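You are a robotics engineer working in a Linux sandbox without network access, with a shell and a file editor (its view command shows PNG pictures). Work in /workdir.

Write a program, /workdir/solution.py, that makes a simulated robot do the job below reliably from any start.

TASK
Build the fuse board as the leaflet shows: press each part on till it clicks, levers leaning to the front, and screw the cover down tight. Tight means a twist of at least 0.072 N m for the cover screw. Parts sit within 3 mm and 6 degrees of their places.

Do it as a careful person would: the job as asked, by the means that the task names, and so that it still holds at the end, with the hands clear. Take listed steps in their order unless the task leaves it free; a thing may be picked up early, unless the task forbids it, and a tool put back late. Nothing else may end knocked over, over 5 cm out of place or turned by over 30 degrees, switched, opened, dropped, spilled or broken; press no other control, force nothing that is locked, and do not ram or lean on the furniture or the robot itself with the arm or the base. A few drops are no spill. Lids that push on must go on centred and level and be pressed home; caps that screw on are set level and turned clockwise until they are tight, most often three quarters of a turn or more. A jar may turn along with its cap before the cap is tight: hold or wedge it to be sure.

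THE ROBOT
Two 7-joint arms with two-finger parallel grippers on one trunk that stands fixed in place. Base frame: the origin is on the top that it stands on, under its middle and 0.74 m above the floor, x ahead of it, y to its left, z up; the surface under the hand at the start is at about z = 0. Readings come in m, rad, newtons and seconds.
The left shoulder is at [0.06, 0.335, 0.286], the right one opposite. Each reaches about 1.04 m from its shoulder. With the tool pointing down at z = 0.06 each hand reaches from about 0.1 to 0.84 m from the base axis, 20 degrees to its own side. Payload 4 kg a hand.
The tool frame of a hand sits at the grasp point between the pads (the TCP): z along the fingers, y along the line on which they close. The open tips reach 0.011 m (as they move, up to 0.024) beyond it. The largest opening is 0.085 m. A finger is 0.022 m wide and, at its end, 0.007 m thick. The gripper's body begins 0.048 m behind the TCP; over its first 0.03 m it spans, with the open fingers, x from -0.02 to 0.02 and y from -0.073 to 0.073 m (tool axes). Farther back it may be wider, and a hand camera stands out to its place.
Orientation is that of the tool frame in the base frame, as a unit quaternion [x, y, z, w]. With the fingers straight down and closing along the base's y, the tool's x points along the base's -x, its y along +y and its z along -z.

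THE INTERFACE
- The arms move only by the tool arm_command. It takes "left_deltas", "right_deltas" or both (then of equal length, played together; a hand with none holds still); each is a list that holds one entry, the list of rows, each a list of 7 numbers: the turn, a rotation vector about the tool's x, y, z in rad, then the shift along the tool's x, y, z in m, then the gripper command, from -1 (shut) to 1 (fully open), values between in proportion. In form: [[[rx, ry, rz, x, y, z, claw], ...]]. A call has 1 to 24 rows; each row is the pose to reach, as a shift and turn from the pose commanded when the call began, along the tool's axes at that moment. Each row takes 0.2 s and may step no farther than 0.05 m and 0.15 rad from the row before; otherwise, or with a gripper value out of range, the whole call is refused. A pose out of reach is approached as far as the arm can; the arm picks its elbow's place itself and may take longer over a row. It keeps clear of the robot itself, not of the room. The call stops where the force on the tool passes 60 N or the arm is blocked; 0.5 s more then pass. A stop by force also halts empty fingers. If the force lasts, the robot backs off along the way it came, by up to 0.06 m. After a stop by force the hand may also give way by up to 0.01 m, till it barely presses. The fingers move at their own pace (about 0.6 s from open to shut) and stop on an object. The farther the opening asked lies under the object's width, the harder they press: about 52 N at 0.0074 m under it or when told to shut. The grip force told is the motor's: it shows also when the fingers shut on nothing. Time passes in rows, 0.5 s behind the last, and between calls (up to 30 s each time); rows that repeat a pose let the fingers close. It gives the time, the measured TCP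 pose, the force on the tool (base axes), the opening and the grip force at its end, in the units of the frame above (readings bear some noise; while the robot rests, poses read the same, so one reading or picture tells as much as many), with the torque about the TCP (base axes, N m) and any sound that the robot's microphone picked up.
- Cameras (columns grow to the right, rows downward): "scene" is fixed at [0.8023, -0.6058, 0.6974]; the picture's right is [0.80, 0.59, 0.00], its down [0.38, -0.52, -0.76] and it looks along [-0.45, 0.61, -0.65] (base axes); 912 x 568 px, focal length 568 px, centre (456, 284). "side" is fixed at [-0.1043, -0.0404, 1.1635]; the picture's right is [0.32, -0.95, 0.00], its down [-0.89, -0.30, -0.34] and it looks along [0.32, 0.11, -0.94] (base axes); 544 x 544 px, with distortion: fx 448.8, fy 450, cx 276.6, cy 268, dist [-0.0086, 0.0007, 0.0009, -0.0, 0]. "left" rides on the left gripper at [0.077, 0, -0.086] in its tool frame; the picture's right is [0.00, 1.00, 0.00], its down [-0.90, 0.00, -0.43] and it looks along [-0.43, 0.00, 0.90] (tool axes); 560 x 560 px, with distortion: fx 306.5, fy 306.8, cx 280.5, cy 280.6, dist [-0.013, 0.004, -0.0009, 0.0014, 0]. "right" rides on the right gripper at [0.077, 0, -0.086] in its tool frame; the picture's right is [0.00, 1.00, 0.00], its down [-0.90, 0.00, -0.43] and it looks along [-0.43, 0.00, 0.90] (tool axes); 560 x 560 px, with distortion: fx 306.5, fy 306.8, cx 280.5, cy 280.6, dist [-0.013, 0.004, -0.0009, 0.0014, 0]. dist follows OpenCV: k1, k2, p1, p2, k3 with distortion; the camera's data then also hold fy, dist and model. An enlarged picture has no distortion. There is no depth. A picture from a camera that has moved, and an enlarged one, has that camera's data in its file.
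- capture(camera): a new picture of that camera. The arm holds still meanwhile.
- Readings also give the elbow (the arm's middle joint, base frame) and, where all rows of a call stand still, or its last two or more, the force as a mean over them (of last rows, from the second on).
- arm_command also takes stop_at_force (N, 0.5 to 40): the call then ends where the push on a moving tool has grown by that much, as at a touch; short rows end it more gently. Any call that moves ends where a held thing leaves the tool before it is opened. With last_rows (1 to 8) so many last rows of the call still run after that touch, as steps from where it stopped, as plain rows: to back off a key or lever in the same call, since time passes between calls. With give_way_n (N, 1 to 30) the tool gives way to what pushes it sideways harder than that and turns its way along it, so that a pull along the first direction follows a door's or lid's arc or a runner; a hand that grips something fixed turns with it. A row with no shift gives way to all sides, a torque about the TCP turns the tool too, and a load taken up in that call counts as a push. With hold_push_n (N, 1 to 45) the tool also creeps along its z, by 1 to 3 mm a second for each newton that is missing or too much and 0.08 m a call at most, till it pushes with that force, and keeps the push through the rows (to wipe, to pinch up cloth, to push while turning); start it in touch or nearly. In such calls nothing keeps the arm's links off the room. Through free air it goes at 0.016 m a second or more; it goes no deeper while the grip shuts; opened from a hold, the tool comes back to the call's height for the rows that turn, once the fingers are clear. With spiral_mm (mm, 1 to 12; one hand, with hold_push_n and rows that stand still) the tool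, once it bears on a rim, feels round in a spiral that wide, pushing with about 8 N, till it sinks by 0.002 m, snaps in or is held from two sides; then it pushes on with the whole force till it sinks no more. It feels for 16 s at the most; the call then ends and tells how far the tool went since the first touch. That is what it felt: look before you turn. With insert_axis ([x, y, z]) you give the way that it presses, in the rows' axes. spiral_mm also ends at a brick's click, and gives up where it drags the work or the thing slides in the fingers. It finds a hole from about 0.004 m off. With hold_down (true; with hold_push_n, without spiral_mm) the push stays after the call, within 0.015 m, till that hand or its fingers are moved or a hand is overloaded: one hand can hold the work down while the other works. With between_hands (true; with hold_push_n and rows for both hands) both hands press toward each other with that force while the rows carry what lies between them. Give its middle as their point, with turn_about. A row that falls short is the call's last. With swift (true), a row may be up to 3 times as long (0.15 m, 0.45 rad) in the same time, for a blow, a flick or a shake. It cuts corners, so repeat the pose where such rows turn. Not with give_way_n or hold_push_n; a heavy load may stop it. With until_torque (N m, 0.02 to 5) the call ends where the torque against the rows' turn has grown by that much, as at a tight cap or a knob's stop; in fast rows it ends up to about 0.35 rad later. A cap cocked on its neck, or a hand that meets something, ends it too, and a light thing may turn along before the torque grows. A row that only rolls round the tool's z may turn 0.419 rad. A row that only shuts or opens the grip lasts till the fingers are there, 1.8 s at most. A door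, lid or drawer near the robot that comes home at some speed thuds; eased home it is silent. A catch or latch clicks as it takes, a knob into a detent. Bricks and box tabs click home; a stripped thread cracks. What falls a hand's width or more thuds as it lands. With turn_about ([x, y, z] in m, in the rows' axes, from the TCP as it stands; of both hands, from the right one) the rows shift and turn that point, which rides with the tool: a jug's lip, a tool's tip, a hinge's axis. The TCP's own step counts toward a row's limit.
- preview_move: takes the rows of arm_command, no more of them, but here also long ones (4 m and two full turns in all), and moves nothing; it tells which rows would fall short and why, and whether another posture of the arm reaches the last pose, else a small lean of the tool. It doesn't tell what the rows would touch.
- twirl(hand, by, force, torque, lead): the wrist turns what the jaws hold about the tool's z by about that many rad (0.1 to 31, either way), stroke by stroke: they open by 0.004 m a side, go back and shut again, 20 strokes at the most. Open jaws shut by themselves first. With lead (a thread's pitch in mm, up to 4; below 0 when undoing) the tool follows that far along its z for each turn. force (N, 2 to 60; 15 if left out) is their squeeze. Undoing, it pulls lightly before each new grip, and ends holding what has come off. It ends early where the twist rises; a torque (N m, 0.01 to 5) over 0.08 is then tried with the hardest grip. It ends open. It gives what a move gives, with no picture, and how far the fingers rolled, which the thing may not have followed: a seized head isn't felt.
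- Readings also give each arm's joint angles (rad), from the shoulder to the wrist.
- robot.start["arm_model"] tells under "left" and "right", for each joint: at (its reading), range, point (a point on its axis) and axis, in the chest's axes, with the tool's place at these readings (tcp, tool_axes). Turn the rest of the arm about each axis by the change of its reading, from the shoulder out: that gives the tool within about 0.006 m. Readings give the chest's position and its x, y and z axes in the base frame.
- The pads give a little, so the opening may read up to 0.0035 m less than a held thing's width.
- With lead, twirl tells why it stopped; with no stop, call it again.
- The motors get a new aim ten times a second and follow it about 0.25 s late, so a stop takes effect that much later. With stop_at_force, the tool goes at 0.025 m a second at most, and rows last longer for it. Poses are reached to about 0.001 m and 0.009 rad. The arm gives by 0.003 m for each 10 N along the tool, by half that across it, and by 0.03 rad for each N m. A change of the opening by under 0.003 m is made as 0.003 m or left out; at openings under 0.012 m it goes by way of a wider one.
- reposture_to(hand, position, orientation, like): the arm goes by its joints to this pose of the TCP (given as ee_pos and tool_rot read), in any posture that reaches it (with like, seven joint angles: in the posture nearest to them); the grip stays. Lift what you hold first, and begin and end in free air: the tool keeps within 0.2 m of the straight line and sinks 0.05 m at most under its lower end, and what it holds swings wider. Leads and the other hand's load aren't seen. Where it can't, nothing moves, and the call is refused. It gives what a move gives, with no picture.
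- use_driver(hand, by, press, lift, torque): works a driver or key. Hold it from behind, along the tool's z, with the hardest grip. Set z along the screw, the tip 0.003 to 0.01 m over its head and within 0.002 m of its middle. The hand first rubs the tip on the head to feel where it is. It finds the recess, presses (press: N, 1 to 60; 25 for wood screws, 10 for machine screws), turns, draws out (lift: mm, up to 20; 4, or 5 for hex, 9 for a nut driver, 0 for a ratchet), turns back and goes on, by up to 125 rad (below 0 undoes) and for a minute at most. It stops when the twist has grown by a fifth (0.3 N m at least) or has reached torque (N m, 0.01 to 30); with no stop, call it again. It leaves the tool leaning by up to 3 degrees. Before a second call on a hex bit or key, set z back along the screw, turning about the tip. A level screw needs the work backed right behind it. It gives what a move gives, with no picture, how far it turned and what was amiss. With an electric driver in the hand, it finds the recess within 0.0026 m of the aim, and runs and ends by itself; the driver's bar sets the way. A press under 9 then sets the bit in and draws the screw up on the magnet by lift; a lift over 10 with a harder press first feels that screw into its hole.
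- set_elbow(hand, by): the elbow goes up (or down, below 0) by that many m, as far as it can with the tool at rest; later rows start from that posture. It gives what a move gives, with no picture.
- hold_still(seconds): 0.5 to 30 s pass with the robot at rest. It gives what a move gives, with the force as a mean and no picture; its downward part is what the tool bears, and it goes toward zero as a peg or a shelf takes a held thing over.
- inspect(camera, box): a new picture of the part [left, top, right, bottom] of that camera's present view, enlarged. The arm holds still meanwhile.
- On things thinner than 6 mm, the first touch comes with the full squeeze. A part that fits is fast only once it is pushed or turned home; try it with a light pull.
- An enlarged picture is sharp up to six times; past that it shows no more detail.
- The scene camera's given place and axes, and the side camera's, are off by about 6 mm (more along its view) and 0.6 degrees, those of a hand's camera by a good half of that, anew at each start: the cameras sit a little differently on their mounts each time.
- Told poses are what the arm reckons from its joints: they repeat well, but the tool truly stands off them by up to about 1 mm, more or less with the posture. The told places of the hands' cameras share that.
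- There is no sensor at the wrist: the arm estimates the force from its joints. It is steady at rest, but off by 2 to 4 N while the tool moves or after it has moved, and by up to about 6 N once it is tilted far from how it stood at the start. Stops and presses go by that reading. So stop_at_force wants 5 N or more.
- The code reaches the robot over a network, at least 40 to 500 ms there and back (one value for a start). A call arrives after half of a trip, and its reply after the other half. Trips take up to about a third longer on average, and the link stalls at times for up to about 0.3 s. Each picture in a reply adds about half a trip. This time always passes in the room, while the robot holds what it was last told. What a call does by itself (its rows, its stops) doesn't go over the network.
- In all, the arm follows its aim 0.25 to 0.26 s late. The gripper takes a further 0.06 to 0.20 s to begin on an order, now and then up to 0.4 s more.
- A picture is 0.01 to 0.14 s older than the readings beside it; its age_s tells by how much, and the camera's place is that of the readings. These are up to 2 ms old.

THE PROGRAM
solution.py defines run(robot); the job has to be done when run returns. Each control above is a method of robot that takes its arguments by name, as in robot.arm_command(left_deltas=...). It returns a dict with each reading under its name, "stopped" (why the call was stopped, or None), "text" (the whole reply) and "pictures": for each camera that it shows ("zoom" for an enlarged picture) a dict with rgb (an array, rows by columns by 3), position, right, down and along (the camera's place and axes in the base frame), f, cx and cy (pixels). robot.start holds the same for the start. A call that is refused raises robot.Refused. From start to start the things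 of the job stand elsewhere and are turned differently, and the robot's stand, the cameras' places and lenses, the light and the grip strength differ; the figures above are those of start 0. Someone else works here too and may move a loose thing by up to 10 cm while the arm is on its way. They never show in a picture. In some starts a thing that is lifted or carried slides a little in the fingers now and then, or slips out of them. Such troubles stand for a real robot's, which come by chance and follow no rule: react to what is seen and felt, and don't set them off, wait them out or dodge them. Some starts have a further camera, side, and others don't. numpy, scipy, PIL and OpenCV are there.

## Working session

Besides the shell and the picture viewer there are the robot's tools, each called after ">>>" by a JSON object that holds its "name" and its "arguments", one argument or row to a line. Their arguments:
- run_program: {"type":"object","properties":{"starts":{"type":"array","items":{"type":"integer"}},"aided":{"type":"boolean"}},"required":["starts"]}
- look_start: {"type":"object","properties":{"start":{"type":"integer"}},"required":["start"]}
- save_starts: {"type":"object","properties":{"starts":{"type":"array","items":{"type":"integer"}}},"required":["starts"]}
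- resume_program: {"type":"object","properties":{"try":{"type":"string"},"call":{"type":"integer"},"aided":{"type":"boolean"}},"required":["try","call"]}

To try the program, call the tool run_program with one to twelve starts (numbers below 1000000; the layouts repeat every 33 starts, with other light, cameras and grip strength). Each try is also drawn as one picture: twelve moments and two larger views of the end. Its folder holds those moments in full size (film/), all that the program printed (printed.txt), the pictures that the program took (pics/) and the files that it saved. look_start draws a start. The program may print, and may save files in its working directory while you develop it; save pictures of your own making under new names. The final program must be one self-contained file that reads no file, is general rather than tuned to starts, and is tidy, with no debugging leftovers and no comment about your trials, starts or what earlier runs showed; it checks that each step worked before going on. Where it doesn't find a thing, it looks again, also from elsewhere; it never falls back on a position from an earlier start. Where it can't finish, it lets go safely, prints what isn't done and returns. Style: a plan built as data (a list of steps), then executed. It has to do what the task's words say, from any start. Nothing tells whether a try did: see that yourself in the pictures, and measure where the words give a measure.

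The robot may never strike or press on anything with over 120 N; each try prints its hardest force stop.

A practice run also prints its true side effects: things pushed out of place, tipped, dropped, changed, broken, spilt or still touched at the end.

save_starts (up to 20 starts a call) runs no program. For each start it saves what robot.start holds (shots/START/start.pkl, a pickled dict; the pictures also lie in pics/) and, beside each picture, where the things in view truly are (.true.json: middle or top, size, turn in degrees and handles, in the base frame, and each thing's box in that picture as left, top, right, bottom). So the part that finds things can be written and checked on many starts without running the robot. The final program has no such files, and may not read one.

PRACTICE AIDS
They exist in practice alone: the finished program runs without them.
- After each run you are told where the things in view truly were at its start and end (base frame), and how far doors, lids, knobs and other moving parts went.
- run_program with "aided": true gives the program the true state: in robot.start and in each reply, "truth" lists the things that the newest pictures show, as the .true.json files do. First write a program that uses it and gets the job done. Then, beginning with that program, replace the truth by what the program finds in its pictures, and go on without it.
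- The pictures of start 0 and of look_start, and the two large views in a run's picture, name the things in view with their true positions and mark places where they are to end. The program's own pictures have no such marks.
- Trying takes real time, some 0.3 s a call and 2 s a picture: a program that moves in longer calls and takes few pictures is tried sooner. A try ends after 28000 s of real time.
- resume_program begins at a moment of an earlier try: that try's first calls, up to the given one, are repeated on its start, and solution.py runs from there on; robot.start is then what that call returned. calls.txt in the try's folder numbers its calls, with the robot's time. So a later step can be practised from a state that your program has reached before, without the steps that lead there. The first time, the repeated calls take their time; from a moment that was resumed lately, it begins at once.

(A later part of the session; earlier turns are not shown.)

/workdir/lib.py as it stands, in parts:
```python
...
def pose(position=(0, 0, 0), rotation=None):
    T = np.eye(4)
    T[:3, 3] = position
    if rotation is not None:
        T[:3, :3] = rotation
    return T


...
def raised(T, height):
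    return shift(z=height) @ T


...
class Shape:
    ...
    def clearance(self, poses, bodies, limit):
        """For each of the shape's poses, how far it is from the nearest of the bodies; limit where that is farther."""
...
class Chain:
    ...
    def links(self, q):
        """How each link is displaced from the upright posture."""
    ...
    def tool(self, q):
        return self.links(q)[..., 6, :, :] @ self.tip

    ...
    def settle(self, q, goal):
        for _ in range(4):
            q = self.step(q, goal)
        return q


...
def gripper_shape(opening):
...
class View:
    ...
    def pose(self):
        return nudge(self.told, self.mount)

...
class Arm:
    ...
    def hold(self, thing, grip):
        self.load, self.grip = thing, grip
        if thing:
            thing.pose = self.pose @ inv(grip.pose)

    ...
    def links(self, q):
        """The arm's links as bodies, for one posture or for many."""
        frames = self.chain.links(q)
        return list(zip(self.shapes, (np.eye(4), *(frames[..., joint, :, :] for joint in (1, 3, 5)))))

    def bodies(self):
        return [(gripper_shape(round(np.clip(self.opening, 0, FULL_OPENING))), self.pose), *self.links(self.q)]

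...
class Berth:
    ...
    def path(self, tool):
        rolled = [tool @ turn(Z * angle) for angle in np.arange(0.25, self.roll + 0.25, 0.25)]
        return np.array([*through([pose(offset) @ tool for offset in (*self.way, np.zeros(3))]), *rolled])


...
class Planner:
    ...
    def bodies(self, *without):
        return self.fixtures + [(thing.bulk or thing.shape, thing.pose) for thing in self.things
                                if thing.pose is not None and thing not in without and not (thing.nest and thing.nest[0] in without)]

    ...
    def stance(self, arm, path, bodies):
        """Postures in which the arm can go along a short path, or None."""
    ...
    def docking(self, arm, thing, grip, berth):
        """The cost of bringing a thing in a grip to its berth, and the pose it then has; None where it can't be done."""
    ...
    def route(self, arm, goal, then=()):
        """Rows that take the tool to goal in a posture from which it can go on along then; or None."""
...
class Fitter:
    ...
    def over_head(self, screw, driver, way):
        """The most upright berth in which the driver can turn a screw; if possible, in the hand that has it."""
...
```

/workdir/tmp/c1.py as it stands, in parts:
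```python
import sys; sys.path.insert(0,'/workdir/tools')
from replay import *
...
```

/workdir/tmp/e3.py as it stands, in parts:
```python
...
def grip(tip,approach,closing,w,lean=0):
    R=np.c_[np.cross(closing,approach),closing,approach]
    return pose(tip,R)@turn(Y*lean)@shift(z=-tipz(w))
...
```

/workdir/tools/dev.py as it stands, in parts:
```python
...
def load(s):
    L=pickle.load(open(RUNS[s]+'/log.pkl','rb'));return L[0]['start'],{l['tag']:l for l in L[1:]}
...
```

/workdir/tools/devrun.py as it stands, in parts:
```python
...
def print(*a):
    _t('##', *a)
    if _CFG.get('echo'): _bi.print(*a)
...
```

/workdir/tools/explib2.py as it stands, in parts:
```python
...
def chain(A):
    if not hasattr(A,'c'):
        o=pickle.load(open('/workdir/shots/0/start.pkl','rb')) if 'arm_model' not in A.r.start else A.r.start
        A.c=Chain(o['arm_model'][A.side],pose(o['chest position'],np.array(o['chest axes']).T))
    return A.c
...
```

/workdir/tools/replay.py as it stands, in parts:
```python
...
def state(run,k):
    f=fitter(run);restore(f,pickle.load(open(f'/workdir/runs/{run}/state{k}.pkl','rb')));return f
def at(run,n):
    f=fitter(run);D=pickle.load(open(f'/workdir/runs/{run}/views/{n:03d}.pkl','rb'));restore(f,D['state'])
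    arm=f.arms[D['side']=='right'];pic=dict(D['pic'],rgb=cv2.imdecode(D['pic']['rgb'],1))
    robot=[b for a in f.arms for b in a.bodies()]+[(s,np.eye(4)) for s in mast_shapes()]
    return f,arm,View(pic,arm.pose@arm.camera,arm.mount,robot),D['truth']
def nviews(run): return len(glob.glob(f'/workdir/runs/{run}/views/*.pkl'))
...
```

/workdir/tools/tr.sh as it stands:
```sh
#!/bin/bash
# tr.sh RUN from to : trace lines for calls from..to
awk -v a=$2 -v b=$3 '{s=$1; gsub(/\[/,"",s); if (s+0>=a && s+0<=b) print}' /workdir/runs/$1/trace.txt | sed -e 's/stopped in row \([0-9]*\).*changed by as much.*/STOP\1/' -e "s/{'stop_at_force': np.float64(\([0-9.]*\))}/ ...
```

```bash
cd /workdir && W=250 tools/tr.sh 042_start2 385 402;  ls runs/042_start1; sed -n 1,207p src/a_geometry.py | sed -n 95,207p
```

```text
[385 650s] l mv 4 [304.1 10. 141.5] F [0.6 0.7 -0.8] op 52.1 g 0.1
[386 650s] look left 94
[386 650s] ## seat 0.82 [-0.1 -0.1 0.2] [0.3 0.1 0.1] anch [0.1 -0.3 -0.1] true [0.3 -0.9 0. ]
[386 650s] ## STEP 8 press on the grey breaker
[387 654s] l mv 11 [212.9 -367.1 136.1] F [0.7 2.7 0.5] op 59.9 g 0.1 q [1.4 0.9 0.2 0.9 -0.3 1. 0.6]
[387 654s] approach 0.1s ('left', 45, 0.39, 15)
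[388 654s] look left 95
[388 654s] find 0.4s grey breaker:0.54@[213.5 -375.1 41. ]
[389 655s] l mv 1 [215. -366.4 136.4] F [-2. 3.3 1.2] op 59.9 g 0.0
[390 659s] l mv 16 saf9 [214.9 -366.3 75.8] F [1.5 2.8 2.2] op 59.9 g 0.1
[391 661s] l mv 2 [214.9 -366.3 76. ] F [1.2 2.9 2.7] op 44.8 g 68.0
[392 663s] l mv 5 [215. -366.3 136. ] F [1.1 2.5 -0.4] op 44.8 g 68.6
[393 663s] look left 96
[393 663s] in hand 0.2s grey breaker support 0.79 [-0. 0.1 -0.2] [-0.5 -0.1 -0.3]
[394 667s] l mv 16 [305.7 34.9 177.2] F [0.6 1.6 -0.6] op 44.8 g 68.5 q [1. 0.2 0.3 2.1 -0.4 0.7 1.2]
[395 667s] look left 97
[395 667s] in hand 0.2s grey breaker support 0.81 [-0.1 0.1 -0.1] [-0.5 -0. -0.4]
[395 667s] route 1.7s NONE
[395 667s] route 1.8s NONE
[396 676s] r mv 11 [358.5 -96.9 630.3] F [-1. 0.9 -0.5] op 85.1 g 0.1 q [0.2 -0.1 -0. 1.1 -0.5 1.7 -0.5]
[397 678s] r mv 13 [140.7 104.1 460.1] F [0.3 -0.5 -1. ] op 85.1 g 0.0 q [1.1 0.3 -1. 1.2 0.8 1.7 -1.5] right hand out of reach, approached as far as the arm can: row 10 (row 10: the arm would meet the other arm; short by 0.005 m and 0.017 rad)
[397 678s] ## the right arm was stopped: it fell short
[398 680s] l mv 2 [305.7 34.8 177.3] F [0.4 1.7 -0.5] op 44.8 g 67.8
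[399 681s] r mv 2 [140.3 104.4 459.9] F [-0.2 -0.8 0.1] op 85.1 g 0.1
[400 685s] r mv 10 [406.8 -202.9 503.9] F [-0.3 -0.8 -1.1] op 85.1 g 0.1 q [0.3 -0.2 -0.2 1.5 0.2 1.3 -0.5]
[401 687s] r mv 9 [622.8 -448.1 534.4] F [-1.8 -1.1 -1.2] op 85.1 g 0.0 q [-0. 0.2 0.3 1. -0.1 1.3 0.1]
[402 688s] l mv 2 [305.7 34.9 177.2] F [0.2 1.9 -0.5] op 44.8 g 68.2
calls.txt
film
film.png
pics
printed.txt
solution.py
start.pkl
state0.pkl
state1.pkl
state2.pkl
state3.pkl
state4.pkl
state5.pkl
state6.pkl
state7.pkl
state8.pkl
trace.txt
views

def prism(colour, xs, profile):
    return colour, np.array([(x, y, z) for x in xs for y, z in profile]) * MM


def rod(colour, x, y, radii, zs, sides=16):
    """A round solid about z with one radius, or with one for each height."""
    angles = (np.arange(sides) + 0.5) * 2 * math.pi / sides
    rings = zip(np.broadcast_to(radii, len(zs)), zs)
    return colour, np.array([(x + r * math.cos(a), y + r * math.sin(a), z) for r, z in rings for a in angles]) * MM


def both(half, middle=0.0):
    return middle - half, middle + half


class Shape:
    """A rigid thing as coloured convex solids: it can be hit with rays, sampled and kept clear of."""

    def __init__(self, solids):
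        self.vertices = np.vstack([points for _, points in solids])
        planes, owners, edges, base = [], [], [], 0
        for index, (_, points) in enumerate(solids):
            shell = ConvexHull(points)
            _, first, face = np.unique(np.round(shell.equations, 5) + 0.0, axis=0, return_index=True, return_inverse=True)
            planes.append(shell.equations[first])
            owners += [index] * len(first)
            for a, (corners, neighbours) in enumerate(zip(shell.simplices, shell.neighbors)):
                edges += [np.delete(corners, k) + base for k, b in enumerate(neighbours) if face[a] < face[b]]
            base += len(points)
        self.planes, self.edges = np.vstack(planes), np.array(edges)
        self.owner = np.array(owners)
        self.starts = np.searchsorted(self.owner, np.arange(len(solids)))
        self.colours = np.array([solids[i][0] for i in owners] + ["none"])
        self.low, self.high = self.vertices.min(0), self.vertices.max(0)
        self.middle = (self.low + self.high) / 2
        self.radius = np.linalg.norm(self.vertices - self.middle, axis=1).max()

    def distance(self, points):
        """A lower bound for how far each point is from the shape; below zero inside it."""
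        heights = points.astype(np.float32) @ self.planes[:, :3].T.astype(np.float32) + self.planes[:, 3].astype(np.float32)
        return np.maximum.reduceat(heights, self.starts, axis=1).min(1)

    def beyond(self, points):
        """How far each point lies outside the shape's bounding box."""
        return (np.abs(points - self.middle) - (self.high - self.low) / 2).max(-1)

    @cached_property
    def envelope(self):
        """The shape with its hollows filled."""
        return Shape([("", self.vertices[ConvexHull(self.vertices).vertices])])

    @cached_property
    def skin(self):
        """The corners, and points along the edges."""
        a, b = self.vertices[self.edges].transpose(1, 0, 2)
        counts = np.sqrt(np.linalg.norm(b - a, axis=1) / MM).astype(int)
        inner = [np.linspace(p, q, count + 1)[1:-1] for p, q, count in zip(a, b, counts) if count > 1]
        return np.vstack([self.vertices, *inner])

    def clearance(self, poses, bodies, limit):
        """For each of the shape's poses, how far it is from the nearest of the bodies; limit where that is farther."""
        gaps = np.full(len(poses), limit)
        for other, T in bodies:
            local = np.linalg.inv(T) @ poses
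            near = np.flatnonzero(other.beyond(local[:, :3, :3] @ self.middle + local[:, :3, 3]) < self.radius + limit)
            if len(near):
                R, p = local[near, :3, :3], local[near, None, :3, 3]
                for shape, points in ((other, self.skin @ R.transpose(0, 2, 1) + p), (self, (other.vertices - p) @ R)):
                    if (close := shape.beyond(points) < limit).any():
                        np.minimum.at(gaps, near[close.nonzero()[0]], shape.distance(points[close]))
        return gaps

    def lowest(self, poses):
        """The height of the shape's lowest point at each of the poses."""
        return (poses[..., 2, :3] @ self.vertices.T).min(-1) + poses[..., 2, 3]

    def cast(self, eye, targets):
        """First hits of the rays from eye through targets: depth (1 at the target) and face (-1 for a miss)."""
        depths, faces = np.full(len(targets), np.inf), np.full(len(targets), -1)
        near = np.linalg.norm(np.cross(unit(targets - eye), self.middle - eye), axis=1) < self.radius
        if near.any():
            rate = ((targets[near] - eye) @ self.planes[:, :3].T).astype(np.float32)
            rate[np.abs(rate) < 1e-9] = 1e-9
            t = -(self.planes[:, :3] @ eye + self.planes[:, 3]).astype(np.float32) / rate
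            entries = np.where(rate < 0, t, -np.inf)
            enter = np.maximum.reduceat(entries, self.starts, axis=1)
            leave = np.minimum.reduceat(np.where(rate > 0, t, np.inf), self.starts, axis=1)
            enter[(enter > leave) | (enter < 0)] = np.inf
            depths[near] = enter.min(1)
            faces[near] = np.where(self.owner == enter.argmin(1)[:, None], entries, -np.inf).argmax(1)
        return depths, np.where(np.isfinite(depths), faces, -1)

    def edge_points(self, spacing):
        """Points along all edges, and the direction of the edge at each."""
        a, b = self.vertices[self.edges].transpose(1, 0, 2)
        length = np.linalg.norm(b - a, axis=1)
        count = np.where(length < 0.8 * MM, 0, np.ceil(length / spacing)).astype(int)
        edge = np.repeat(np.arange(len(count)), count)
        share = (np.arange(len(edge)) - np.repeat(np.cumsum(count) - count, count) + 0.5) / count[edge]
        return a[edge] + share[:, None] * (b - a)[edge], unit(b - a)[edge], (length / np.maximum(count, 1))[edge] / spacing

    def outline(self, eye, spacing):
        """The edge points that show from eye, their directions, and how much of an edge each one stands for."""
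        points, along, weight = self.edge_points(spacing)
        reach = np.linalg.norm(points - eye, axis=1)
        aside = unit(np.cross(points - eye, along)) * 0.1 * MM
        (near, one), (far, two) = self.cast(eye, points + aside), self.cast(eye, points - aside)
        seen = ((1 - np.maximum(near, far)) * reach < 0.5 * MM) & ((np.minimum(near, far) - 1) * reach < 3 * MM)
        bend = np.einsum("ij,ij->i", self.planes[one, :3], self.planes[two, :3])
        step = np.abs(np.minimum(near, 9) - np.minimum(far, 9)) * reach > 3 * MM
        seen &= step | (bend < 0.7) | (self.colours[one] != self.colours[two])
        return points[seen], along[seen], weight[seen]
```

```bash
cd /workdir && head -c 1500 runs/042_start2/calls.txt; echo; grep -n "^ *397\|^397" -A1 runs/042_start2/calls.txt | cut -c1-600; cat > tmp/c2.py <<'E'
import sys; sys.path.insert(0,'/workdir/tools')
from replay import *
from scipy.optimize import least_squares
def rep(f,arm,q,op):
    other=f.planner.other(arm); T=arm.chain.tool(q)
    mine=[('hand',gripper_shape(op),T)]+[(n,s,P) for n,(s,P) in zip(['foot','upper','fore','wrist'],arm.links(q))]
    for n,s,P in mine:
        print(n,[round(s.clearance(P[None],[b],0.2)[0]*1000) for b in other.bodies()], [round(s.clearance(P[None],[b],0.2)[0]*1000) for b in f.planner.fixtures[:2]])
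def fitq(arm,q0,p):
    q0=np.array(q0); return least_squares(lambda q: np.r_[(arm.chain.tool(q)[:3,3]-np.array(p)/1000)*1000,(q-q0)/0.03],q0).x
f,a,v,T=at('042_start2',97); r=f.arms[1]
rep(f,r,fitq(r,[1.1,0.3,-1.,1.2,0.8,1.7,-1.5],[140.7,104.1,460.1]),85)
f=state('042_start1',8); a,o=f.arms; o.q=o.parked; o.pose=o.chain.tool(o.q)
rep(f,a,fitq(a,[1.2,0.6,-0.4,1.6,0.2,0.7,0.1],[130.5,-223.5,137.5]),60)
E
python tmp/c2.py
```

```text
1 2.3 s arm_command
2 4.5 s arm_command
3 5.3 s arm_command
4 6.3 s arm_command
5 7.3 s arm_command
6 8.1 s arm_command
7 8.9 s arm_command
8 11.7 s arm_command
9 14.5 s arm_command
10 16.1 s arm_command
11 18.8 s reposture_to
12 21.7 s arm_command
13 24.5 s arm_command
14 25.5 s arm_command
15 28.5 s arm_command
16 28.6 s capture
17 30.2 s arm_command
18 30.3 s capture
19 32.2 s arm_command
20 32.2 s capture
21 34.7 s arm_command
22 37.1 s arm_command
23 37.2 s capture
24 38.9 s arm_command
25 39.0 s capture
26 41.2 s arm_command
27 41.3 s capture
28 43.4 s arm_command
29 43.5 s capture
30 50.0 s arm_command
31 52.8 s arm_command
32 52.9 s capture
33 75.4 s arm_command
34 78.2 s arm_command
35 81.1 s arm_command
36 82.1 s arm_command
37 82.2 s capture
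38 85.1 s arm_command
39 87.9 s arm_command
40 89.7 s arm_command
41 89.8 s capture
42 92.6 s arm_command
43 94.4 s arm_command
44 94.5 s capture
45 97.3 s arm_command
46 99.1 s arm_command
47 102.0 s arm_command
48 104.0 s arm_command
49 104.1 s capture
50 108.1 s arm_command
51 111.0 s arm_command
52 113.8 s arm_command
53 113.9 s capture
54 117.4 s arm_command
55 117.5 s capture
56 126.8 s arm_command
57 129.8 s arm_command
58 129.9 s capture
59 131.1 s arm_command
60 134.8 s arm_command
61 136.2 s arm_command
62 137.8 s arm_command
63 137.9 s capture
64 141.9 s arm_command
65 144.1 s arm_command
66 146.7 s arm_command
67 147.4 s arm_command
68 147.5 s capture
69 147.8 s capture
70 148.8 s arm_command
71 153.2 s arm_command

397:397 678.5 s arm_command
398-398 679.5 s arm_command
hand [94, 128, 51, 14, 92] [200, 117]
foot [200, 200, 200, 200, 200] [200, 200]
upper [200, 200, 200, 200, 200] [200, 200]
fore [200, 200, 84, 82, 200] [200, 64]
wrist [200, 200, 91, 75, 156] [200, 61]
hand [200, 12, 23, 200, 200] [116, 111]
foot [200, 200, 200, 200, 200] [200, 200]
upper [200, 200, 200, 200, 200] [200, 193]
fore [200, 97, 86, 198, 200] [200, 167]
wrist [200, 73, 65, 157, 200] [175, 152]
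```

```bash
cd /workdir && grep -n "STEP 1[4-9]" runs/042_start16/trace.txt; grep "stroke\|## \|gauge\|centre\|helper" runs/042_start16/trace.txt | tail -48 | cut -c1-200;  W=200 tools/tr.sh 042_start16 878 910
```

```text
861:[670 989s] ## STEP 14 set the left screw in its hole
890:[693 1032s] ## STEP 15 set the right screw in its hole
911:[710 1068s] ## STEP 16 tighten the left screw
[490 737s] ## seat 0.86 [-0.1 -0.4 -0. ] [ 0.  -0.1  0. ] anch [-0.6 -0.3  0.4] [ 0.2 -0.6  0.2] true [-0.3 -0.7  0. ]
[490 737s] ## STEP 11 press on the blank
[505 769s]   helper ('left', array([ 0.1,  0.6, -0.8]))
[507 769s]   gauge 0.82 [-4.4  1.4 92.7] [-0.1  0.2  0. ] anch [-0.8 -0.1 -0.2] [ 0.1 -0.3  0.1] true [-4.3  1.3 92. ]
[513 777s]   gauge 0.78 [ 0.5 -0.3 11.8] [-0.1 -0.2 -0. ] anch [ 0.1  0.1 -0.4] [ 0.1 -0.3  0.4] true [-0.3 -0.7 11. ]
[530 793s] ## seat 0.83 [ 0.  -0.5 -0.1] [-0.1 -0.4 -0. ] anch [-0.1 -0.2 -0.5] [ 0.1 -0.3  0.3] true [-0.3 -0.7 -0. ]
[530 793s] ## STEP 12 press on the busbar
[581 897s]   helper ('right', array([-0.1, -0.6, -0.8]))
[583 897s]   gauge 0.66 [ 0.5 -0.1 50.9] [-0.4  0.1  0.5] anch [0.5 0.6 0.4] [0.1 0.  0.2] true [-0.3 -0.6 50. ]
[591 905s]   gauge 0.72 [ 0.  -0.8 11.3] [-0.   0.5 -0. ] anch [0.8 0.3 0.2] [ 0.1  0.3 -0.6] true [-0.3 -0.6 11. ]
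[598 910s]   gauge 0.70 [ 0.6  0.  11.2] [ 0.4 -0.2 -0.1] anch [ 0.1 -0.2  0. ] [ 0.1  0.3 -0.6] true [-0.3 -0.6 11. ]
[605 916s]   gauge 0.72 [ 0.4 -0.  12.5] [ 0.4 -0.2  0. ] anch [0.3 0.3 0.3] [ 0.1  0.3 -0.6] true [-0.3 -0.6 12. ]
[625 934s] ## seat 0.82 [ 0.  -0.2  0.6] [-0.5 -0.1 -0.3] anch [ 0.3  0.1 -0.1] [ 0.1  0.3 -0.6] true [-0.3 -0.6 -0. ]
[625 934s] ## STEP 13 put on the cover
[640 962s]   helper ('right', array([-0.1, -0.6, -0.8]))
[642 962s]   gauge 0.79 [ 0.7  0.6 61.8] [ 0.   0.2 -0. ] anch [ 0.5  0.2 -0.3] [-0.2  0.4  0.4] true [-0.3  0.3 62. ]
[650 971s]   gauge 0.86 [-0.5  0.9  5.7] [ 0.3 -0.1  0. ] anch None [-0.6  0.3 -0.1] true [-0.3  0.3  6. ]
[657 977s]   gauge 0.87 [0.3 0.7 4. ] [ 0.1 -0.2 -0.1] anch None [-0.9  0.4 -0.1] true [0.7 0.3 4. ]
[662 981s]   gauge 0.86 [-0.1 -0.1  3.7] [-0.3  0.1 -0.3] anch None [-0.9  0.3  0. ] true [-0.3 -0.7  4. ]
[670 989s] ## seat 0.88 [-0.3 -0.3 -0.6] [0.2 0.1 0.2] anch None [-0.8  0.3 -0.1] true [-0.3 -0.7  0. ]
[670 989s] ## STEP 14 set the left screw in its hole
[675 1002s] ##   the left screw is not as it was
[688 1022s]   centre [-0.1  0.4  0. ] 0.90
[693 1032s]   centre [ 0.1 -0.   0. ] 0.74
[693 1032s] ## STEP 15 set the right screw in its hole
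[705 1057s]   centre [-0.5  0.5  0. ] 0.96
[710 1068s]   centre [0.2 0.1 0. ] 0.78
[710 1068s] ## STEP 16 tighten the left screw
[760 1163s]   helper ('left', array([-0.1,  0.7, -0.7]))
[763 1163s]   gauge 0.82 [-1.8  3.2 41.8] [ 1.2  0.3 -0.3] anch [ 0.1 -0.6 -0.1] [0.3 0.7 0.2] true [ 2.6  1.  40.5]
[770 1169s]   gauge 0.82 [-0.7 -0.6 10.1] [-0.4  0.3 -0.2] anch [-0.  -0.6 -0.1] [0.7 1.3 0.4] true [ 2.6 -0.   7.5]
[774 1170s]   gauge 0.83 [-0.2 -0.4  8.7] [ 0.2 -0.1 -0.4] anch [ 0.  -1.5 -0.1] [0.8 1.4 0.5] true [ 2.6 -1.   6.5]
[787 1192s]   stroke False z [83.5 82.6] xy [-0.3 -0.6]
[801 1216s]   stroke False z [83.6 81.9] xy [-0.7 -0.8]
[815 1240s]   stroke False z [82.1 81.4] xy [-0.5 -1.2]
[829 1264s]   stroke False z [82.4 80.6] xy [-0.7 -1.4]
[843 1288s]   stroke False z [82.1 81. ] xy [-0.8 -0.4]
[857 1312s]   stroke False z [80.1 79.6] xy [-0.9 -1.5]
[871 1336s]   stroke False z [80.5 79. ] xy [-0.6 -1.2]
[885 1360s]   stroke False z [81.4 79.3] xy [-0.5  0.9]
[892 1374s] ##   the screwdriver has slid off the left screw
[898 1394s] ##   no route for the right arm
[900 1396s] ##   no route for the right arm
[902 1401s] ##   no route for the right arm
[904 1405s] ##   no route for the right arm
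[906 1410s] ##   no route for the right arm
[906 1410s] ## STUCK it went wrong too often
[932 1466s] ## cpu 171 wall 1670 mem 319
[878 1351s] r mv 4 {'hold_push_n': 12} [684.3 -24. 248.6] F [-2.8 -1.1 11.3] op 32.7 g 49.1 Tz -0.25
[879 1352s] r mv 4 {'hold_push_n': 12} [685.2 -24.6 248.8] F [-2.8 -1.3 10.4] op 32.7 g 49.0 Tz -0.18
[880 1353s] r mv 4 {'hold_push_n': 12} [685.1 -24.7 248.9] F [-2.8 -1.3 11. ] op 32.7 g 48.7 Tz -0.29
[881 1355s] r mv 4 {'hold_push_n': 12} [684.5 -23.6 247.1] F [-3.9 0.7 9.4] op 32.7 g 48.9 Tz -0.23
[882 1356s] r mv 4 {'hold_push_n': 12} [684.8 -24.4 247.1] F [-4. -1.1 10.7] op 32.7 g 48.9 Tz -0.29
[883 1358s] r mv 4 {'hold_push_n': 12} [685.7 -25.5 247.3] F [-2.9 -2. 10.2] op 32.7 g 48.6 Tz -0.30
[884 1359s] r mv 4 {'hold_push_n': 12} [685.2 -25.5 247.2] F [-3.4 -1.7 10.8] op 32.7 g 48.3 Tz -0.33
[885 1360s] r mv 4 {'hold_push_n': 12} [684.8 -25.9 246.8] F [-3.1 -1.7 11.9] op 32.7 g 49.0 Tz -0.34
[885 1360s] stroke False z [81.4 79.3] xy [-0.5 0.9]
[886 1361s] r mv 1 [685.2 -25.6 246.9] F [-3.5 -0.9 12.1] op 32.7 g 48.4
[887 1362s] r mv 2 [685.4 -23.9 249.9] F [-0.9 0.5 0. ] op 32.7 g 49.0
[888 1366s] r mv 17 [685.4 -24.2 250.6] F [-0.3 0.7 1. ] op 32.7 g 48.6 q [0.5 0.9 -0. 0.7 0. 1.4 0.1]
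[889 1370s] r mv 17 [684.8 -24.4 250. ] F [-0.2 0.5 0.6] op 32.7 g 48.7 q [0.3 0.9 -0.4 0.6 0.3 1.5 2.3]
[890 1372s] r mv 6 {'hold_push_n': 12} [686.7 -23. 244.3] F [-4.7 0. 11.2] op 32.7 g 48.5 Tz -0.18
[891 1373s] r mv 4 {'hold_push_n': 12} [686.7 -23. 244.2] F [-3.7 -0.1 11.7] op 32.7 g 48.3 Tz -0.21
[892 1374s] r mv 4 [686.9 -22.9 284.9] F [-1.6 1.2 0.2] op 32.7 g 48.8
[892 1374s] ## the screwdriver has slid off the left screw
[893 1375s] l mv 2 [622.6 448. 536.4] F [-1.9 -1.2 1.4] op 85.3 g 0.0
[894 1376s] r mv 2 [686.9 -23. 284.8] F [-1.6 1.2 0.3] op 32.7 g 48.8
[894 1376s] route 3.0s NONE
[894 1376s] route 0.7s NONE
[895 1386s] r mv 22 [379.2 93.4 275.3] F [-0.9 0. 0.3] op 32.7 g 48.4 q [0.6 0.3 -0.3 1.8 -0.3 0.6 0.4]
[896 1387s] r mv 1 [358.4 102.9 274.1] F [-1.2 0.1 1.6] op 32.7 g 47.6
[896 1387s] route 0.7s NONE
[897 1390s] r mv 10 [358.4 102.8 420.1] F [-1.6 1. 0.2] op 32.7 g 48.4 q [0.7 0.1 -0.2 1.5 -0.2 0.9 0.1]
[898 1394s] r reposture_to 0 [622.1 -448.2 535.8] F [1.5 0.7 0.6] op 32.7 g 47.8 q [-0.2 0.2 0. 1. -0. 1.3 0. ]
[898 1394s] route 0.7s NONE
[898 1394s] ## no route for the right arm
[899 1395s] l mv 2 [622.6 448.1 536.4] F [-1.8 -1.1 1.5] op 85.3 g 0.0
[900 1396s] r mv 2 [622.1 -448.4 535.5] F [0.7 1.1 0. ] op 32.7 g 48.1
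[900 1396s] route 0.7s NONE
[900 1396s] route 0.7s NONE
[900 1396s] ## no route for the right arm
[901 1400s] l mv 2 [622.6 448.1 536.4] F [-1.8 -1. 1.3] op 85.3 g 0.1
[902 1401s] r mv 2 [622.1 -448.4 535.4] F [0.8 1. 0. ] op 32.7 g 48.6
[902 1401s] route 0.6s NONE
[902 1401s] route 0.7s NONE
[902 1401s] ## no route for the right arm
[903 1404s] l mv 2 [622.6 448.1 536.4] F [-1.9 -1.2 1.4] op 85.3 g 0.1
[904 1405s] r mv 2 [622.1 -448.4 535.4] F [0.7 1.1 0. ] op 32.7 g 49.3
[904 1405s] route 0.7s NONE
[904 1405s] route 0.7s NONE
[904 1405s] ## no route for the right arm
[905 1408s] l mv 2 [622.6 448.1 536.4] F [-1.9 -1.2 1.5] op 85.3 g 0.2
[906 1410s] r mv 2 [622.1 -448.4 535.4] F [0.7 1.2 0.1] op 32.7 g 48.3
[906 1410s] route 0.7s NONE
[906 1410s] route 0.7s NONE
[906 1410s] ## no route for the right arm
[906 1410s] ## STUCK it went wrong too often
[907 1415s] r mv 11 [485. -335.3 927.2] F [2.1 -0.7 -0.6] op 32.7 g 47.8 q [-0.1 -0.2 0. 0.8 -0.2 1. 0.3]
[908 1419s] r mv 15 [590.3 -25.3 669.2] F [-0.7 -1.2 2.5] op 32.7 g 47.8 q [0.3 0.4 -0.1 0.5 -0.2 1.5 0.6]
[909 1422s] r mv 13 [439.5 134.8 314.5] F [-1.5 1. -0.2] op 32.7 g 48.2 q [0.5 0.6 -0.3 1.2 -0.3 1.2 0.9]
[910 1425s] l mv 12 [463.8 256.7 358.8] F [0.4 1.7 1.4] op 37.5 g 0.1 q [-0.5 0.2 -0.2 1.7 -0.7 1.4 1.8]
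```

```bash
cd /workdir && for r in 042_start16 042_start0; do echo $r; grep -B1 "mv 6 {'hold_push" runs/$r/trace.txt | grep -v "^--" | sed -e 's/  */ /g' -e "s/{'hold_push_n': 12}//" -e 's/op .*//' | paste - - | cut -c1-200; done; grep "stroke\|## " runs/042_start0/trace.txt | tail -28 | cut -c1-200
```

```text
042_start16
[777 1178s] r mv 10 {'stop_at_force': 5} [684.2 -26.9 251.1] F [-0.9 0.5 1.3] 	[778 1180s] r mv 6  [684.4 -26.6 251.1] F [-4.1 -1.6 11.1] 
[791 1202s] r mv 17 [684. -26.9 254. ] F [-0.3 0.3 -0.6] 	[792 1204s] r mv 6  [684.3 -26.5 251.2] F [-3.2 -1.6 10.8] 
[805 1226s] r mv 17 [683.2 -26.7 253.2] F [-1.2 0.4 1.2] 	[806 1228s] r mv 6  [683.6 -26.4 249.6] F [-4. -1.5 11.4] 
[819 1250s] r mv 17 [684.4 -27. 253.3] F [0.6 0.1 1.2] 	[820 1252s] r mv 6  [684. -26.7 250. ] F [-4.1 -0.4 11.5] 
[833 1274s] r mv 17 [683.3 -27.3 251.9] F [-0.7 1. 0.9] 	[834 1276s] r mv 6  [683.8 -26.4 249.7] F [-3.6 -1.3 10.6] 
[847 1298s] r mv 17 [683.5 -25.8 252.4] F [-0.1 0.7 0.5] 	[848 1300s] r mv 6  [683.9 -26.1 247.8] F [-4.6 -1.5 11.7] 
[861 1322s] r mv 17 [683.3 -26.3 249.8] F [-1. 1.4 -0.9] 	[862 1324s] r mv 6  [683.8 -26.4 248.1] F [-3.9 -1.1 10.3] 
[875 1346s] r mv 17 [683.7 -25.9 250.4] F [ 0.5 1.3 -0.5] 	[876 1348s] r mv 6  [683.8 -24.6 248.9] F [-3.5 -0.2 11.1] 
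[889 1370s] r mv 17 [684.8 -24.4 250. ] F [-0.2 0.5 0.6] 	[890 1372s] r mv 6  [686.7 -23. 244.3] F [-4.7 0. 11.2] 
042_start0
[799 1487s] l mv 10 {'stop_at_force': 5} [317. 308.6 255.4] F [0.4 0.5 2.7] 	[800 1489s] l mv 6  [318. 308.2 255.3] F [-1.8 -0.2 11.9] 
[813 1514s] l mv 17 [317.6 308.1 260.9] F [-1.4 -1.7 0.6] 	[814 1516s] l mv 6  [317.5 308.2 253.6] F [-1.3 0.7 10.4] 
[827 1541s] l mv 17 [317.4 307.5 261. ] F [-0.3 -0.8 0.9] 	[828 1543s] l mv 6  [317.8 307.7 256.1] F [-1.3 -0.3 11.7] 
[841 1568s] l mv 17 [316.8 306.2 260.7] F [-0.8 -0.6 0.4] 	[842 1570s] l mv 6  [317.1 305.6 255.6] F [-2.9 -1.1 12.2] 
[855 1595s] l mv 17 [314.7 307.3 261.9] F [-0.5 -1.1 0.6] 	[856 1597s] l mv 6  [315.2 306.9 255.1] F [-1.9 -0.7 11.8] 
[895 1647s] l mv 10 {'stop_at_force': 5} [316.4 308.4 253.3] F [-0.3 -1.9 1.4] 	[896 1649s] l mv 6  [317.3 308.4 253.5] F [-1.4 -1.2 11.6] 
[909 1674s] l mv 17 [316.3 308.8 260.7] F [-0.7 -0.5 0.3] 	[910 1676s] l mv 6  [316.6 308.2 252.7] F [-3.3 -1.4 12.8] 
[923 1701s] l mv 17 [315.6 308.7 259.4] F [-0.8 -0.8 0.1] 	[924 1703s] l mv 6  [316.2 308.5 251. ] F [-2.1 -1.4 10.5] 
[937 1728s] l mv 17 [315.9 308.9 258.3] F [0. 0. 0.8] 	[938 1730s] l mv 6  [316.6 308.6 250.6] F [-1.3 -1.2 10.1] 
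[951 1754s] l mv 17 [315.4 308.3 257.9] F [-1.4 -1.3 -0.7] 	[952 1756s] l mv 6  [315.9 308.6 249.7] F [-1.9 -1.7 9.9] 
[965 1781s] l mv 17 [315.5 309.4 256.5] F [-0.1 -0.5 1.1] 	[966 1783s] l mv 6  [316.6 308.6 249.3] F [-1.5 -1.7 11.3] 
[990 1821s] l mv 9 {'stop_at_force': 5} [315.4 60.1 255.1] F [-0.7 -2.5 1.9] 	[991 1823s] l mv 6  [315.8 59.4 254.9] F [-1.5 -0.3 11.2] 
[1004 1848s] l mv 17 [315.3 60.4 260.6] F [-0.1 -1. -0.4] 	[1005 1850s] l mv 6  [315.7 59.9 253.3] F [-0.3 0.7 10.5] 
[1018 1874s] l mv 17 [316.5 60.6 260.1] F [-0.2 -0.8 0.6] 	[1019 1876s] l mv 6  [316.6 59.7 252.6] F [-1.2 0.4 11.9] 
[1032 1901s] l mv 17 [316.3 60.7 260.2] F [-0.7 -0.8 0.2] 	[1033 1903s] l mv 6  [316.7 60.4 251.8] F [-0.6 -1.7 10.9] 
[1046 1927s] l mv 17 [316.5 60.7 258.9] F [-0.7 -0.8 -0.7] 	[1047 1929s] l mv 6  [317. 60.5 251.5] F [-2.1 -0.6 11. ] 
[1060 1954s] l mv 17 [317. 60.6 258.9] F [ 0.5 -1.4 0.6] 	[1061 1956s] l mv 6  [317. 60.1 251.9] F [-2.7 0. 10.6] 
[1074 1981s] l mv 17 [316.9 60.4 257.7] F [-0.5 0.5 -0.5] 	[1075 1983s] l mv 6  [317. 60.1 250. ] F [-2.1 -0.1 10.4] 
[1088 2008s] l mv 17 [317.5 60.6 256.7] F [ 0.6 -1. 0.8] 	[1089 2010s] l mv 6  [317.2 60.5 249.3] F [-2.5 -1.3 8.4] 
[1102 2034s] l mv 17 [316.8 60.9 256.6] F [-0.5 -0.6 -0.1] 	[1103 2036s] l mv 6  [317.4 60.3 251.1] F [-0.6 0.4 9.7] 
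[741 1390s] ## STEP 16 tighten the left screw
[809 1504s]   stroke False z [83.9 82.3] xy [0.6 0.1]
[823 1530s]   stroke False z [82.2 81.6] xy [ 0.7 -0.2]
[837 1557s]   stroke False z [84.7 81.2] xy [ 0.6 -1.6]
[851 1584s]   stroke False z [84.2 80.9] xy [-0.4 -3.6]
[859 1602s] ##   the screwdriver has slid off the left screw
[905 1664s]   stroke False z [83.7 83. ] xy [0.7 0.1]
[919 1690s]   stroke False z [82.9 81.5] xy [ 0.2 -0.2]
[933 1717s]   stroke False z [81.2 80.7] xy [0.6 0. ]
[947 1744s]   stroke False z [80.8 80.3] xy [0.5 0. ]
[961 1770s]   stroke False z [79.9 79.5] xy [0.8 0.3]
[972 1792s]   stroke True z [79.5 79.1] xy [0.7 0.3]
[973 1792s] ## wound 50 max 0.48
[974 1794s] ## STEP 17 tighten the right screw
[1000 1837s]   stroke False z [83.8 82.3] xy [-0.8 -0.8]
[1014 1864s]   stroke False z [82.2 81.8] xy [-0.2 -0.5]
[1028 1890s]   stroke False z [81.5 81.1] xy [-0.2 -0.7]
[1042 1917s]   stroke False z [80.7 80.3] xy [-0.4 -0.3]
[1056 1944s]   stroke False z [80.4 79.9] xy [-0.3 -0.9]
[1070 1970s]   stroke False z [80.8 79. ] xy [-0.1 -0.6]
[1084 1997s]   stroke False z [78.9 78.4] xy [-0.1 -0.6]
[1098 2024s]   stroke False z [78.2 77.8] xy [-0.4 -0.6]
[1106 2041s]   stroke True z [80.  77.6] xy [ 1.8 -0.4]
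[1107 2042s] ## wound 74 max 0.33
[1108 2043s] ## STEP 18 put the screwdriver back
[1132 2089s] ## STEP 19 take the hands away
[1134 2096s] ## END
[1134 2096s] ## cpu 201 wall 2374 mem 362
```

```bash
cd /workdir && cat > tmp/c3.py <<'E'
import sys; sys.path.insert(0,'/workdir/tools')
from replay import *
run='042_start16'
for n in range(nviews(run)-1,0,-1):
    f,a,v,T=at(run,n)
    if f.arms[1].load and f.arms[1].load.name=='screwdriver' and f.arms[1].pose[0,3]>0.66: break
print(n)
l,r=f.arms; l.q=l.parked; l.pose=l.chain.tool(l.q)
screw,driver=f.things['left screw'],f.things['screwdriver']
print('q',r.q,'lean',np.degrees(np.arccos(driver.pose[2,2])), np.degrees(np.arccos(-r.pose[2,2])))
r.pose=raised(r.pose,0.03); r.q=r.chain.settle(r.q,r.pose); r.hold(driver,r.grip)
for dz in (0,-0.002,-0.004,-0.005):
    s0=screw.pose; screw.pose=raised(s0,dz)
    b=f.over_head(screw,driver,[(0,0,40),(0,0,9)])
    c,at_=f.planner.docking(r,driver,r.grip,b)
    path=b.path(at_@r.grip.pose)
    al=f.planner.stance(r,path,f.planner.bodies(driver))
    print(dz,'lean',np.degrees(np.arccos(at_[2,2])).round(1),c,al[0],al[-1], al[:,3].min())
    rt=f.planner.route(r,path[0],path); print(None if rt is None else len(rt))
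    screw.pose=s0
E
python tmp/c3.py
```

```text
192
q [ 0.29  0.98 -0.67  0.56  0.56  1.55  2.26] lean 8.994812655064793 8.650140547625384
0 lean 9.0 0.3706511865488178 [ 0.44  0.93 -0.    0.46 -0.02  1.6   1.92] [ 0.65  0.95  0.77  0.65 -0.66  1.53 -2.86] 0.4602203337596863
None
-0.002 lean 9.0 0.3605400367264834 [ 0.44  0.92 -0.    0.47 -0.02  1.59  1.92] [ 0.66  0.95  0.78  0.66 -0.67  1.52 -2.85] 0.4706524467460604
None
-0.004 lean 9.0 0.3391946702811903 [ 0.62  0.95  0.78  0.52 -0.68  1.63  1.84] [ 0.76  1.07  1.32  0.69 -1.14  1.66 -2.99] 0.5179433398241914
None
-0.005 lean 9.0 0.3346780882140419 [ 0.62  0.95  0.78  0.52 -0.68  1.63  1.84] [ 0.76  1.07  1.32  0.69 -1.14  1.66 -2.99] 0.5227829774824861
None
```

```bash
cd /workdir && grep -n "SLOTS\|PITCH" src/c_shapes.py | head; for r in 042_start16 042_start0 042_start2 042_start1; do echo $r; grep "## seat" runs/$r/trace.txt | sed -e 's/anch.*true/true/' -e 's/  */ /g' | cut -c1-120 | head -12; done; sed -n '/STEP 3 /,/STEP 4 /p' runs/042_start16/trace.txt | sed -e 's/  */ /g' -e 's/stopped in row \([0-9]*\).*changed by as much.*/STOP\1/' | tail -32 | cut -c1-180
```

```text
5:PITCH = 18
10:SLOTS = {"dark": (-90, 1), "green": (-72, 1), "yellow": (-54, 1), "grey": (-36, 1), "blue": (-18, 1),
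31:    solids += [block(colour, both(width * PITCH / 2 - 0.7, x), (33, 51), (0, 5.1)) for colour, (x, width) in SLOTS.items()]
32:    solids += [block("line", both(0.5, (i - 5.5) * PITCH), (-85, 33), (0, 5.05)) for i in range(12)]
38:    width = SLOTS[colour][1]
39:    half, body = width * PITCH / 2 - 0.2, "dark" if colour == "dark" else "white"
44:    for x in (np.arange(width) - (width - 1) / 2) * PITCH:
61:    for x in (np.arange(6) - 2.5) * PITCH:
042_start16
[95 181s] ## seat 0.79 [0. 0.1 0.5] [0.4 0.2 0.2] true [-0.3 -0.7 0.1]
[141 258s] ## seat 0.82 [-0.1 0. 0.2] [0.1 0.3 0.3] true [-0.3 -0.7 0.1]
[202 351s] ## seat 0.85 [-1.3 0.1 0.1] [-0. -0.3 0.1] true [-2.3 0.3 0. ]
[246 408s] ## seat 0.77 [ 1.2 0.6 -0. ] [0.1 0.1 0.1] true [ 0.9 0.3 -0.2]
[284 468s] ## seat 0.82 [-1.1 0. 0.1] [-0. -0. -0.4] true [-1.3 0.3 0. ]
[328 524s] ## seat 0.80 [ 0.7 -0.4 0.2] [ 0. 0.4 -0. ] true [ 0.5 -0.7 0. ]
[371 578s] ## seat 0.85 [-0.1 0.1 0.2] [-0.3 0.4 0. ] true [-0.3 0.3 0. ]
[406 628s] ## seat 0.85 [-0.1 -0.4 0. ] [0.1 0.5 0.1] true [-0.3 -0.7 0. ]
[449 684s] ## seat 0.84 [-0.1 -0.4 -0.1] [-0. 0.1 -0. ] true [-0.3 -0.7 0. ]
[490 737s] ## seat 0.86 [-0.1 -0.4 -0. ] [ 0. -0.1 0. ] true [-0.3 -0.7 0. ]
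[530 793s] ## seat 0.83 [ 0. -0.5 -0.1] [-0.1 -0.4 -0. ] true [-0.3 -0.7 -0. ]
[625 934s] ## seat 0.82 [ 0. -0.2 0.6] [-0.5 -0.1 -0.3] true [-0.3 -0.6 -0. ]
042_start0
[89 192s] ## seat 0.79 [ 0. -0.1 0.6] [-0.1 0. -0.1] true [ 0.2 -0.5 0.1]
[137 292s] ## seat 0.60 [-0.8 -0. 1.7] [-0. 1.1 0.2] true [ 0.2 -0.4 0.1]
[201 405s] ## seat 0.84 [-1.3 0.1 0.1] [ 0.2 -0.3 -0. ] true [-1.7 -0.3 0. ]
[294 588s] ## seat 0.81 [ 1.2 -0.2 -0. ] [ 0.4 -0.8 0.2] true [ 0.5 -0.4 -0.2]
[357 694s] ## seat 0.82 [-0.9 -0. 0.3] [-0. -1. -0.1] true [-1.3 -0.4 0. ]
[390 755s] ## seat 0.81 [1.8 0.6 0.1] [-0. -0.9 0.1] true [0.9 0.6 0. ]
[430 817s] ## seat 0.80 [ 0.5 0.6 -0.1] [ 0. -0. 0.1] true [0.7 0.5 0. ]
[471 890s] ## seat 0.83 [0. 0.5 0.2] [ 0. 0.1 -0. ] true [0.3 0.5 0. ]
[510 956s] ## seat 0.76 [ 0.1 0.4 -0.1] [ 0.2 -0.1 0.1] true [0.3 0.5 0. ]
[558 1028s] ## seat 0.82 [0. 0.3 0.1] [-0. -0.8 -0.1] true [-0.7 0.5 0. ]
[598 1088s] ## seat 0.87 [ 0.5 0.5 -0.2] [0.2 0. 0.1] true [ 0.7 0.4 -0. ]
[658 1210s] ## seat 0.83 [ 0.1 -0.4 0.3] [-1.1 0.1 -0.3] true [ 0.4 -0.4 -0. ]
042_start2
[100 194s] ## seat 0.76 [-0. -0. 0.7] [0.2 0. 0.3] true [ 0.4 -0.9 0.1]
[155 275s] ## seat 0.79 [-0.1 -0.1 0.3] [0. 0.1 0. ] true [ 0.4 -1. 0.1]
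[229 387s] ## seat 0.81 [-0.3 0. 0.3] [ 0.3 0.3 -0.2] true [ 0.3 -1. 0. ]
[265 440s] ## seat 0.71 [0. 0.4 0. ] [-0.2 0.1 0.1] true [ 0.3 0. -0.2]
[319 535s] ## seat 0.77 [-1.3 -0. 0.1] [0.2 0.5 0. ] true [-0.7 -0.9 0. ]
[354 592s] ## seat 0.81 [0.9 0.6 0.3] [ 0.3 -0.5 0. ] true [1.1 0.1 0. ]
[386 650s] ## seat 0.82 [-0.1 -0.1 0.2] [0.3 0.1 0.1] true [ 0.3 -0.9 0. ]
[425 723s] ## seat 0.84 [-0.1 0.6 0.7] [0.3 0.4 0.1] true [0.3 0.1 0. ]
[489 817s] ## seat 0.79 [-0.1 0.6 0.1] [0.2 0.1 0.1] true [0.3 0.1 0. ]
[530 886s] ## seat 0.87 [-0.3 0.7 -0.4] [ 0.2 -0.1 -0. ] true [0.3 0.1 0. ]
[563 931s] ## seat 0.80 [-0. 0.3 -0.2] [-0.1 0. -0. ] true [ 0.3 0.1 -0. ]
[597 989s] ## seat 0.81 [ 0.1 -0.3 0.5] [-0.8 0.2 -0.3] true [ 0.3 -0.8 -0. ]
042_start1
[92 198s] ## seat 0.77 [0.1 0. 0.7] [ 0.6 -0.2 0.2] true [ 0.2 -0.8 0.1]
[148 295s] ## seat 0.70 [ 0.1 -0.1 0.5] [0.2 0.2 0.3] true [ 0.2 -1. 0.1]
[208 392s] ## seat 0.76 [-0.7 0.1 0.1] [ 0.3 -0. -0.5] true [-1. -1.1 0. ]
[265 471s] ## seat 0.69 [ 0.3 -0.4 -0. ] [0. 0.2 0.1] true [ 0.4 -1. -0.2]
[331 586s] ## seat 0.73 [0.6 0.1 0.2] [ 0.4 -0.7 0.2] true [ 0. -1. 0.]
[363 649s] ## seat 0.75 [-0.2 0.7 0.1] [0.3 0.4 0. ] true [0. 0.1 0. ]
[399 706s] ## seat 0.74 [0.3 0.7 1.1] [ 0.3 -0.1 0. ] true [0. 0.1 0. ]
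[177 326s] look right 43
[177 326s] in hand 0.3s isolator support 0.82 [ 0.2 -0. 0.9] [ 0.2 -0.3 0.2]
[178 326s] look left 44
[178 326s] gauge 0.81 [-5.6 0.4 91.3] [ 0. -0.2 0.2] anch [-0.3 0. -0.4] [0.3 0.9 0.7] true [-6.3 0.3 91. ]
[179 328s] r mv 1 [508.7 -5.9 174.2] F [-1. 0.9 -1.6] op 44.8 g 50.6
[180 332s] r mv 16 {'stop_at_force': 9} [509. -6. 113.1] F [ 0.1 0.3 -1.4] op 44.8 g 50.8
[181 333s] r mv 2 {'stop_at_force': 9} [503.3 -5.7 108. ] F [ 0.3 1.4 -0.7] op 44.8 g 50.5
[182 334s] r mv 4 {'stop_at_force': 9} [503.9 -5.6 93.7] F [ 0.2 0.2 -1.3] op 44.8 g 50.5
[183 334s] look right 45
[183 334s] in hand 0.3s isolator support 0.81 [ 0.3 -0. 0.8] [ 0.3 -0.3 0.2]
[184 334s] look left 46
[184 334s] gauge 0.79 [ 0.2 -0.1 11.1] [-0.1 -0.4 0.1] anch [-0.5 0.1 -0.1] [0.2 1.3 0.6] true [-0.3 -0.7 11. ]
[185 338s] r mv 11 {'stop_at_force': 7} [504.7 -5.6 88. ] F [ 0.5 0.7 -0.6] op 44.8 g 50.5 STOP7
[186 339s] r mv 1 [504.6 -5.6 88. ] F [-0.4 -1.2 5.6] op 44.8 g 50.1
[187 339s] r mv 1 [504.6 -5.8 87.5] F [-1.5 -3.2 12.4] op 44.8 g 50.7
[188 340s] r mv 1 [505. -5.9 86.3] F [-1.5 -1.6 17.7] op 44.8 g 50.5
[189 341s] r mv 1 [505.4 -5.6 82.3] F [-2.6 0. 20.5] op 44.8 g 51.1
[190 342s] r mv 1 [505.7 -5.2 82.4] F [-5.4 -1.6 29.3] op 44.8 g 50.3
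[191 342s] r mv 1 [505.7 -5.2 82.2] F [-1.2 -2.8 35.2] op 44.8 g 50.4
[192 343s] r mv 1 [505.7 -5.2 82. ] F [-5.4 -4.3 45.4] op 44.8 g 50.5
[193 344s] r mv 1 [505.6 -5.3 81.9] F [-3.1 -2.1 49. ] op 44.8 g 50.5
[194 345s] r mv 1 [505.8 -5.2 81.6] F [-2.4 -2.3 51.4] op 44.8 g 50.4
[195 346s] r mv 1 [505.7 -5.3 81.6] F [ 5.6 2.3 27. ] op 44.8 g 51.1
[196 346s] r mv 1 [504.9 -6.2 81.7] F [ 3.8 4.4 13.9] op 44.8 g 50.5 heard: snap
[197 347s] r mv 1 [504.9 -6.2 81.7] F [5. 5.4 7.8] op 44.8 g 50.7
[198 348s] r mv 1 [505. -6.2 81.7] F [4.6 4.3 2.7] op 44.8 g 50.7
[199 350s] r mv 2 [505. -6.1 81.7] F [-0.4 0.5 0.1] op 52.1 g 0.1
[200 351s] r mv 4 [503.2 -7.8 138. ] F [0. 0.5 0.2] op 52.1 g 0.1
[201 351s] look right 47
[202 351s] look left 48
[202 351s] ## seat 0.85 [-1.3 0.1 0.1] [-0. -0.3 0.1] anch [-0.2 -0.1 -0.4] [0.3 1.2 0.6] true [-2.3 0.3 0. ]
[202 351s] ## STEP 4 press on the surge module
```

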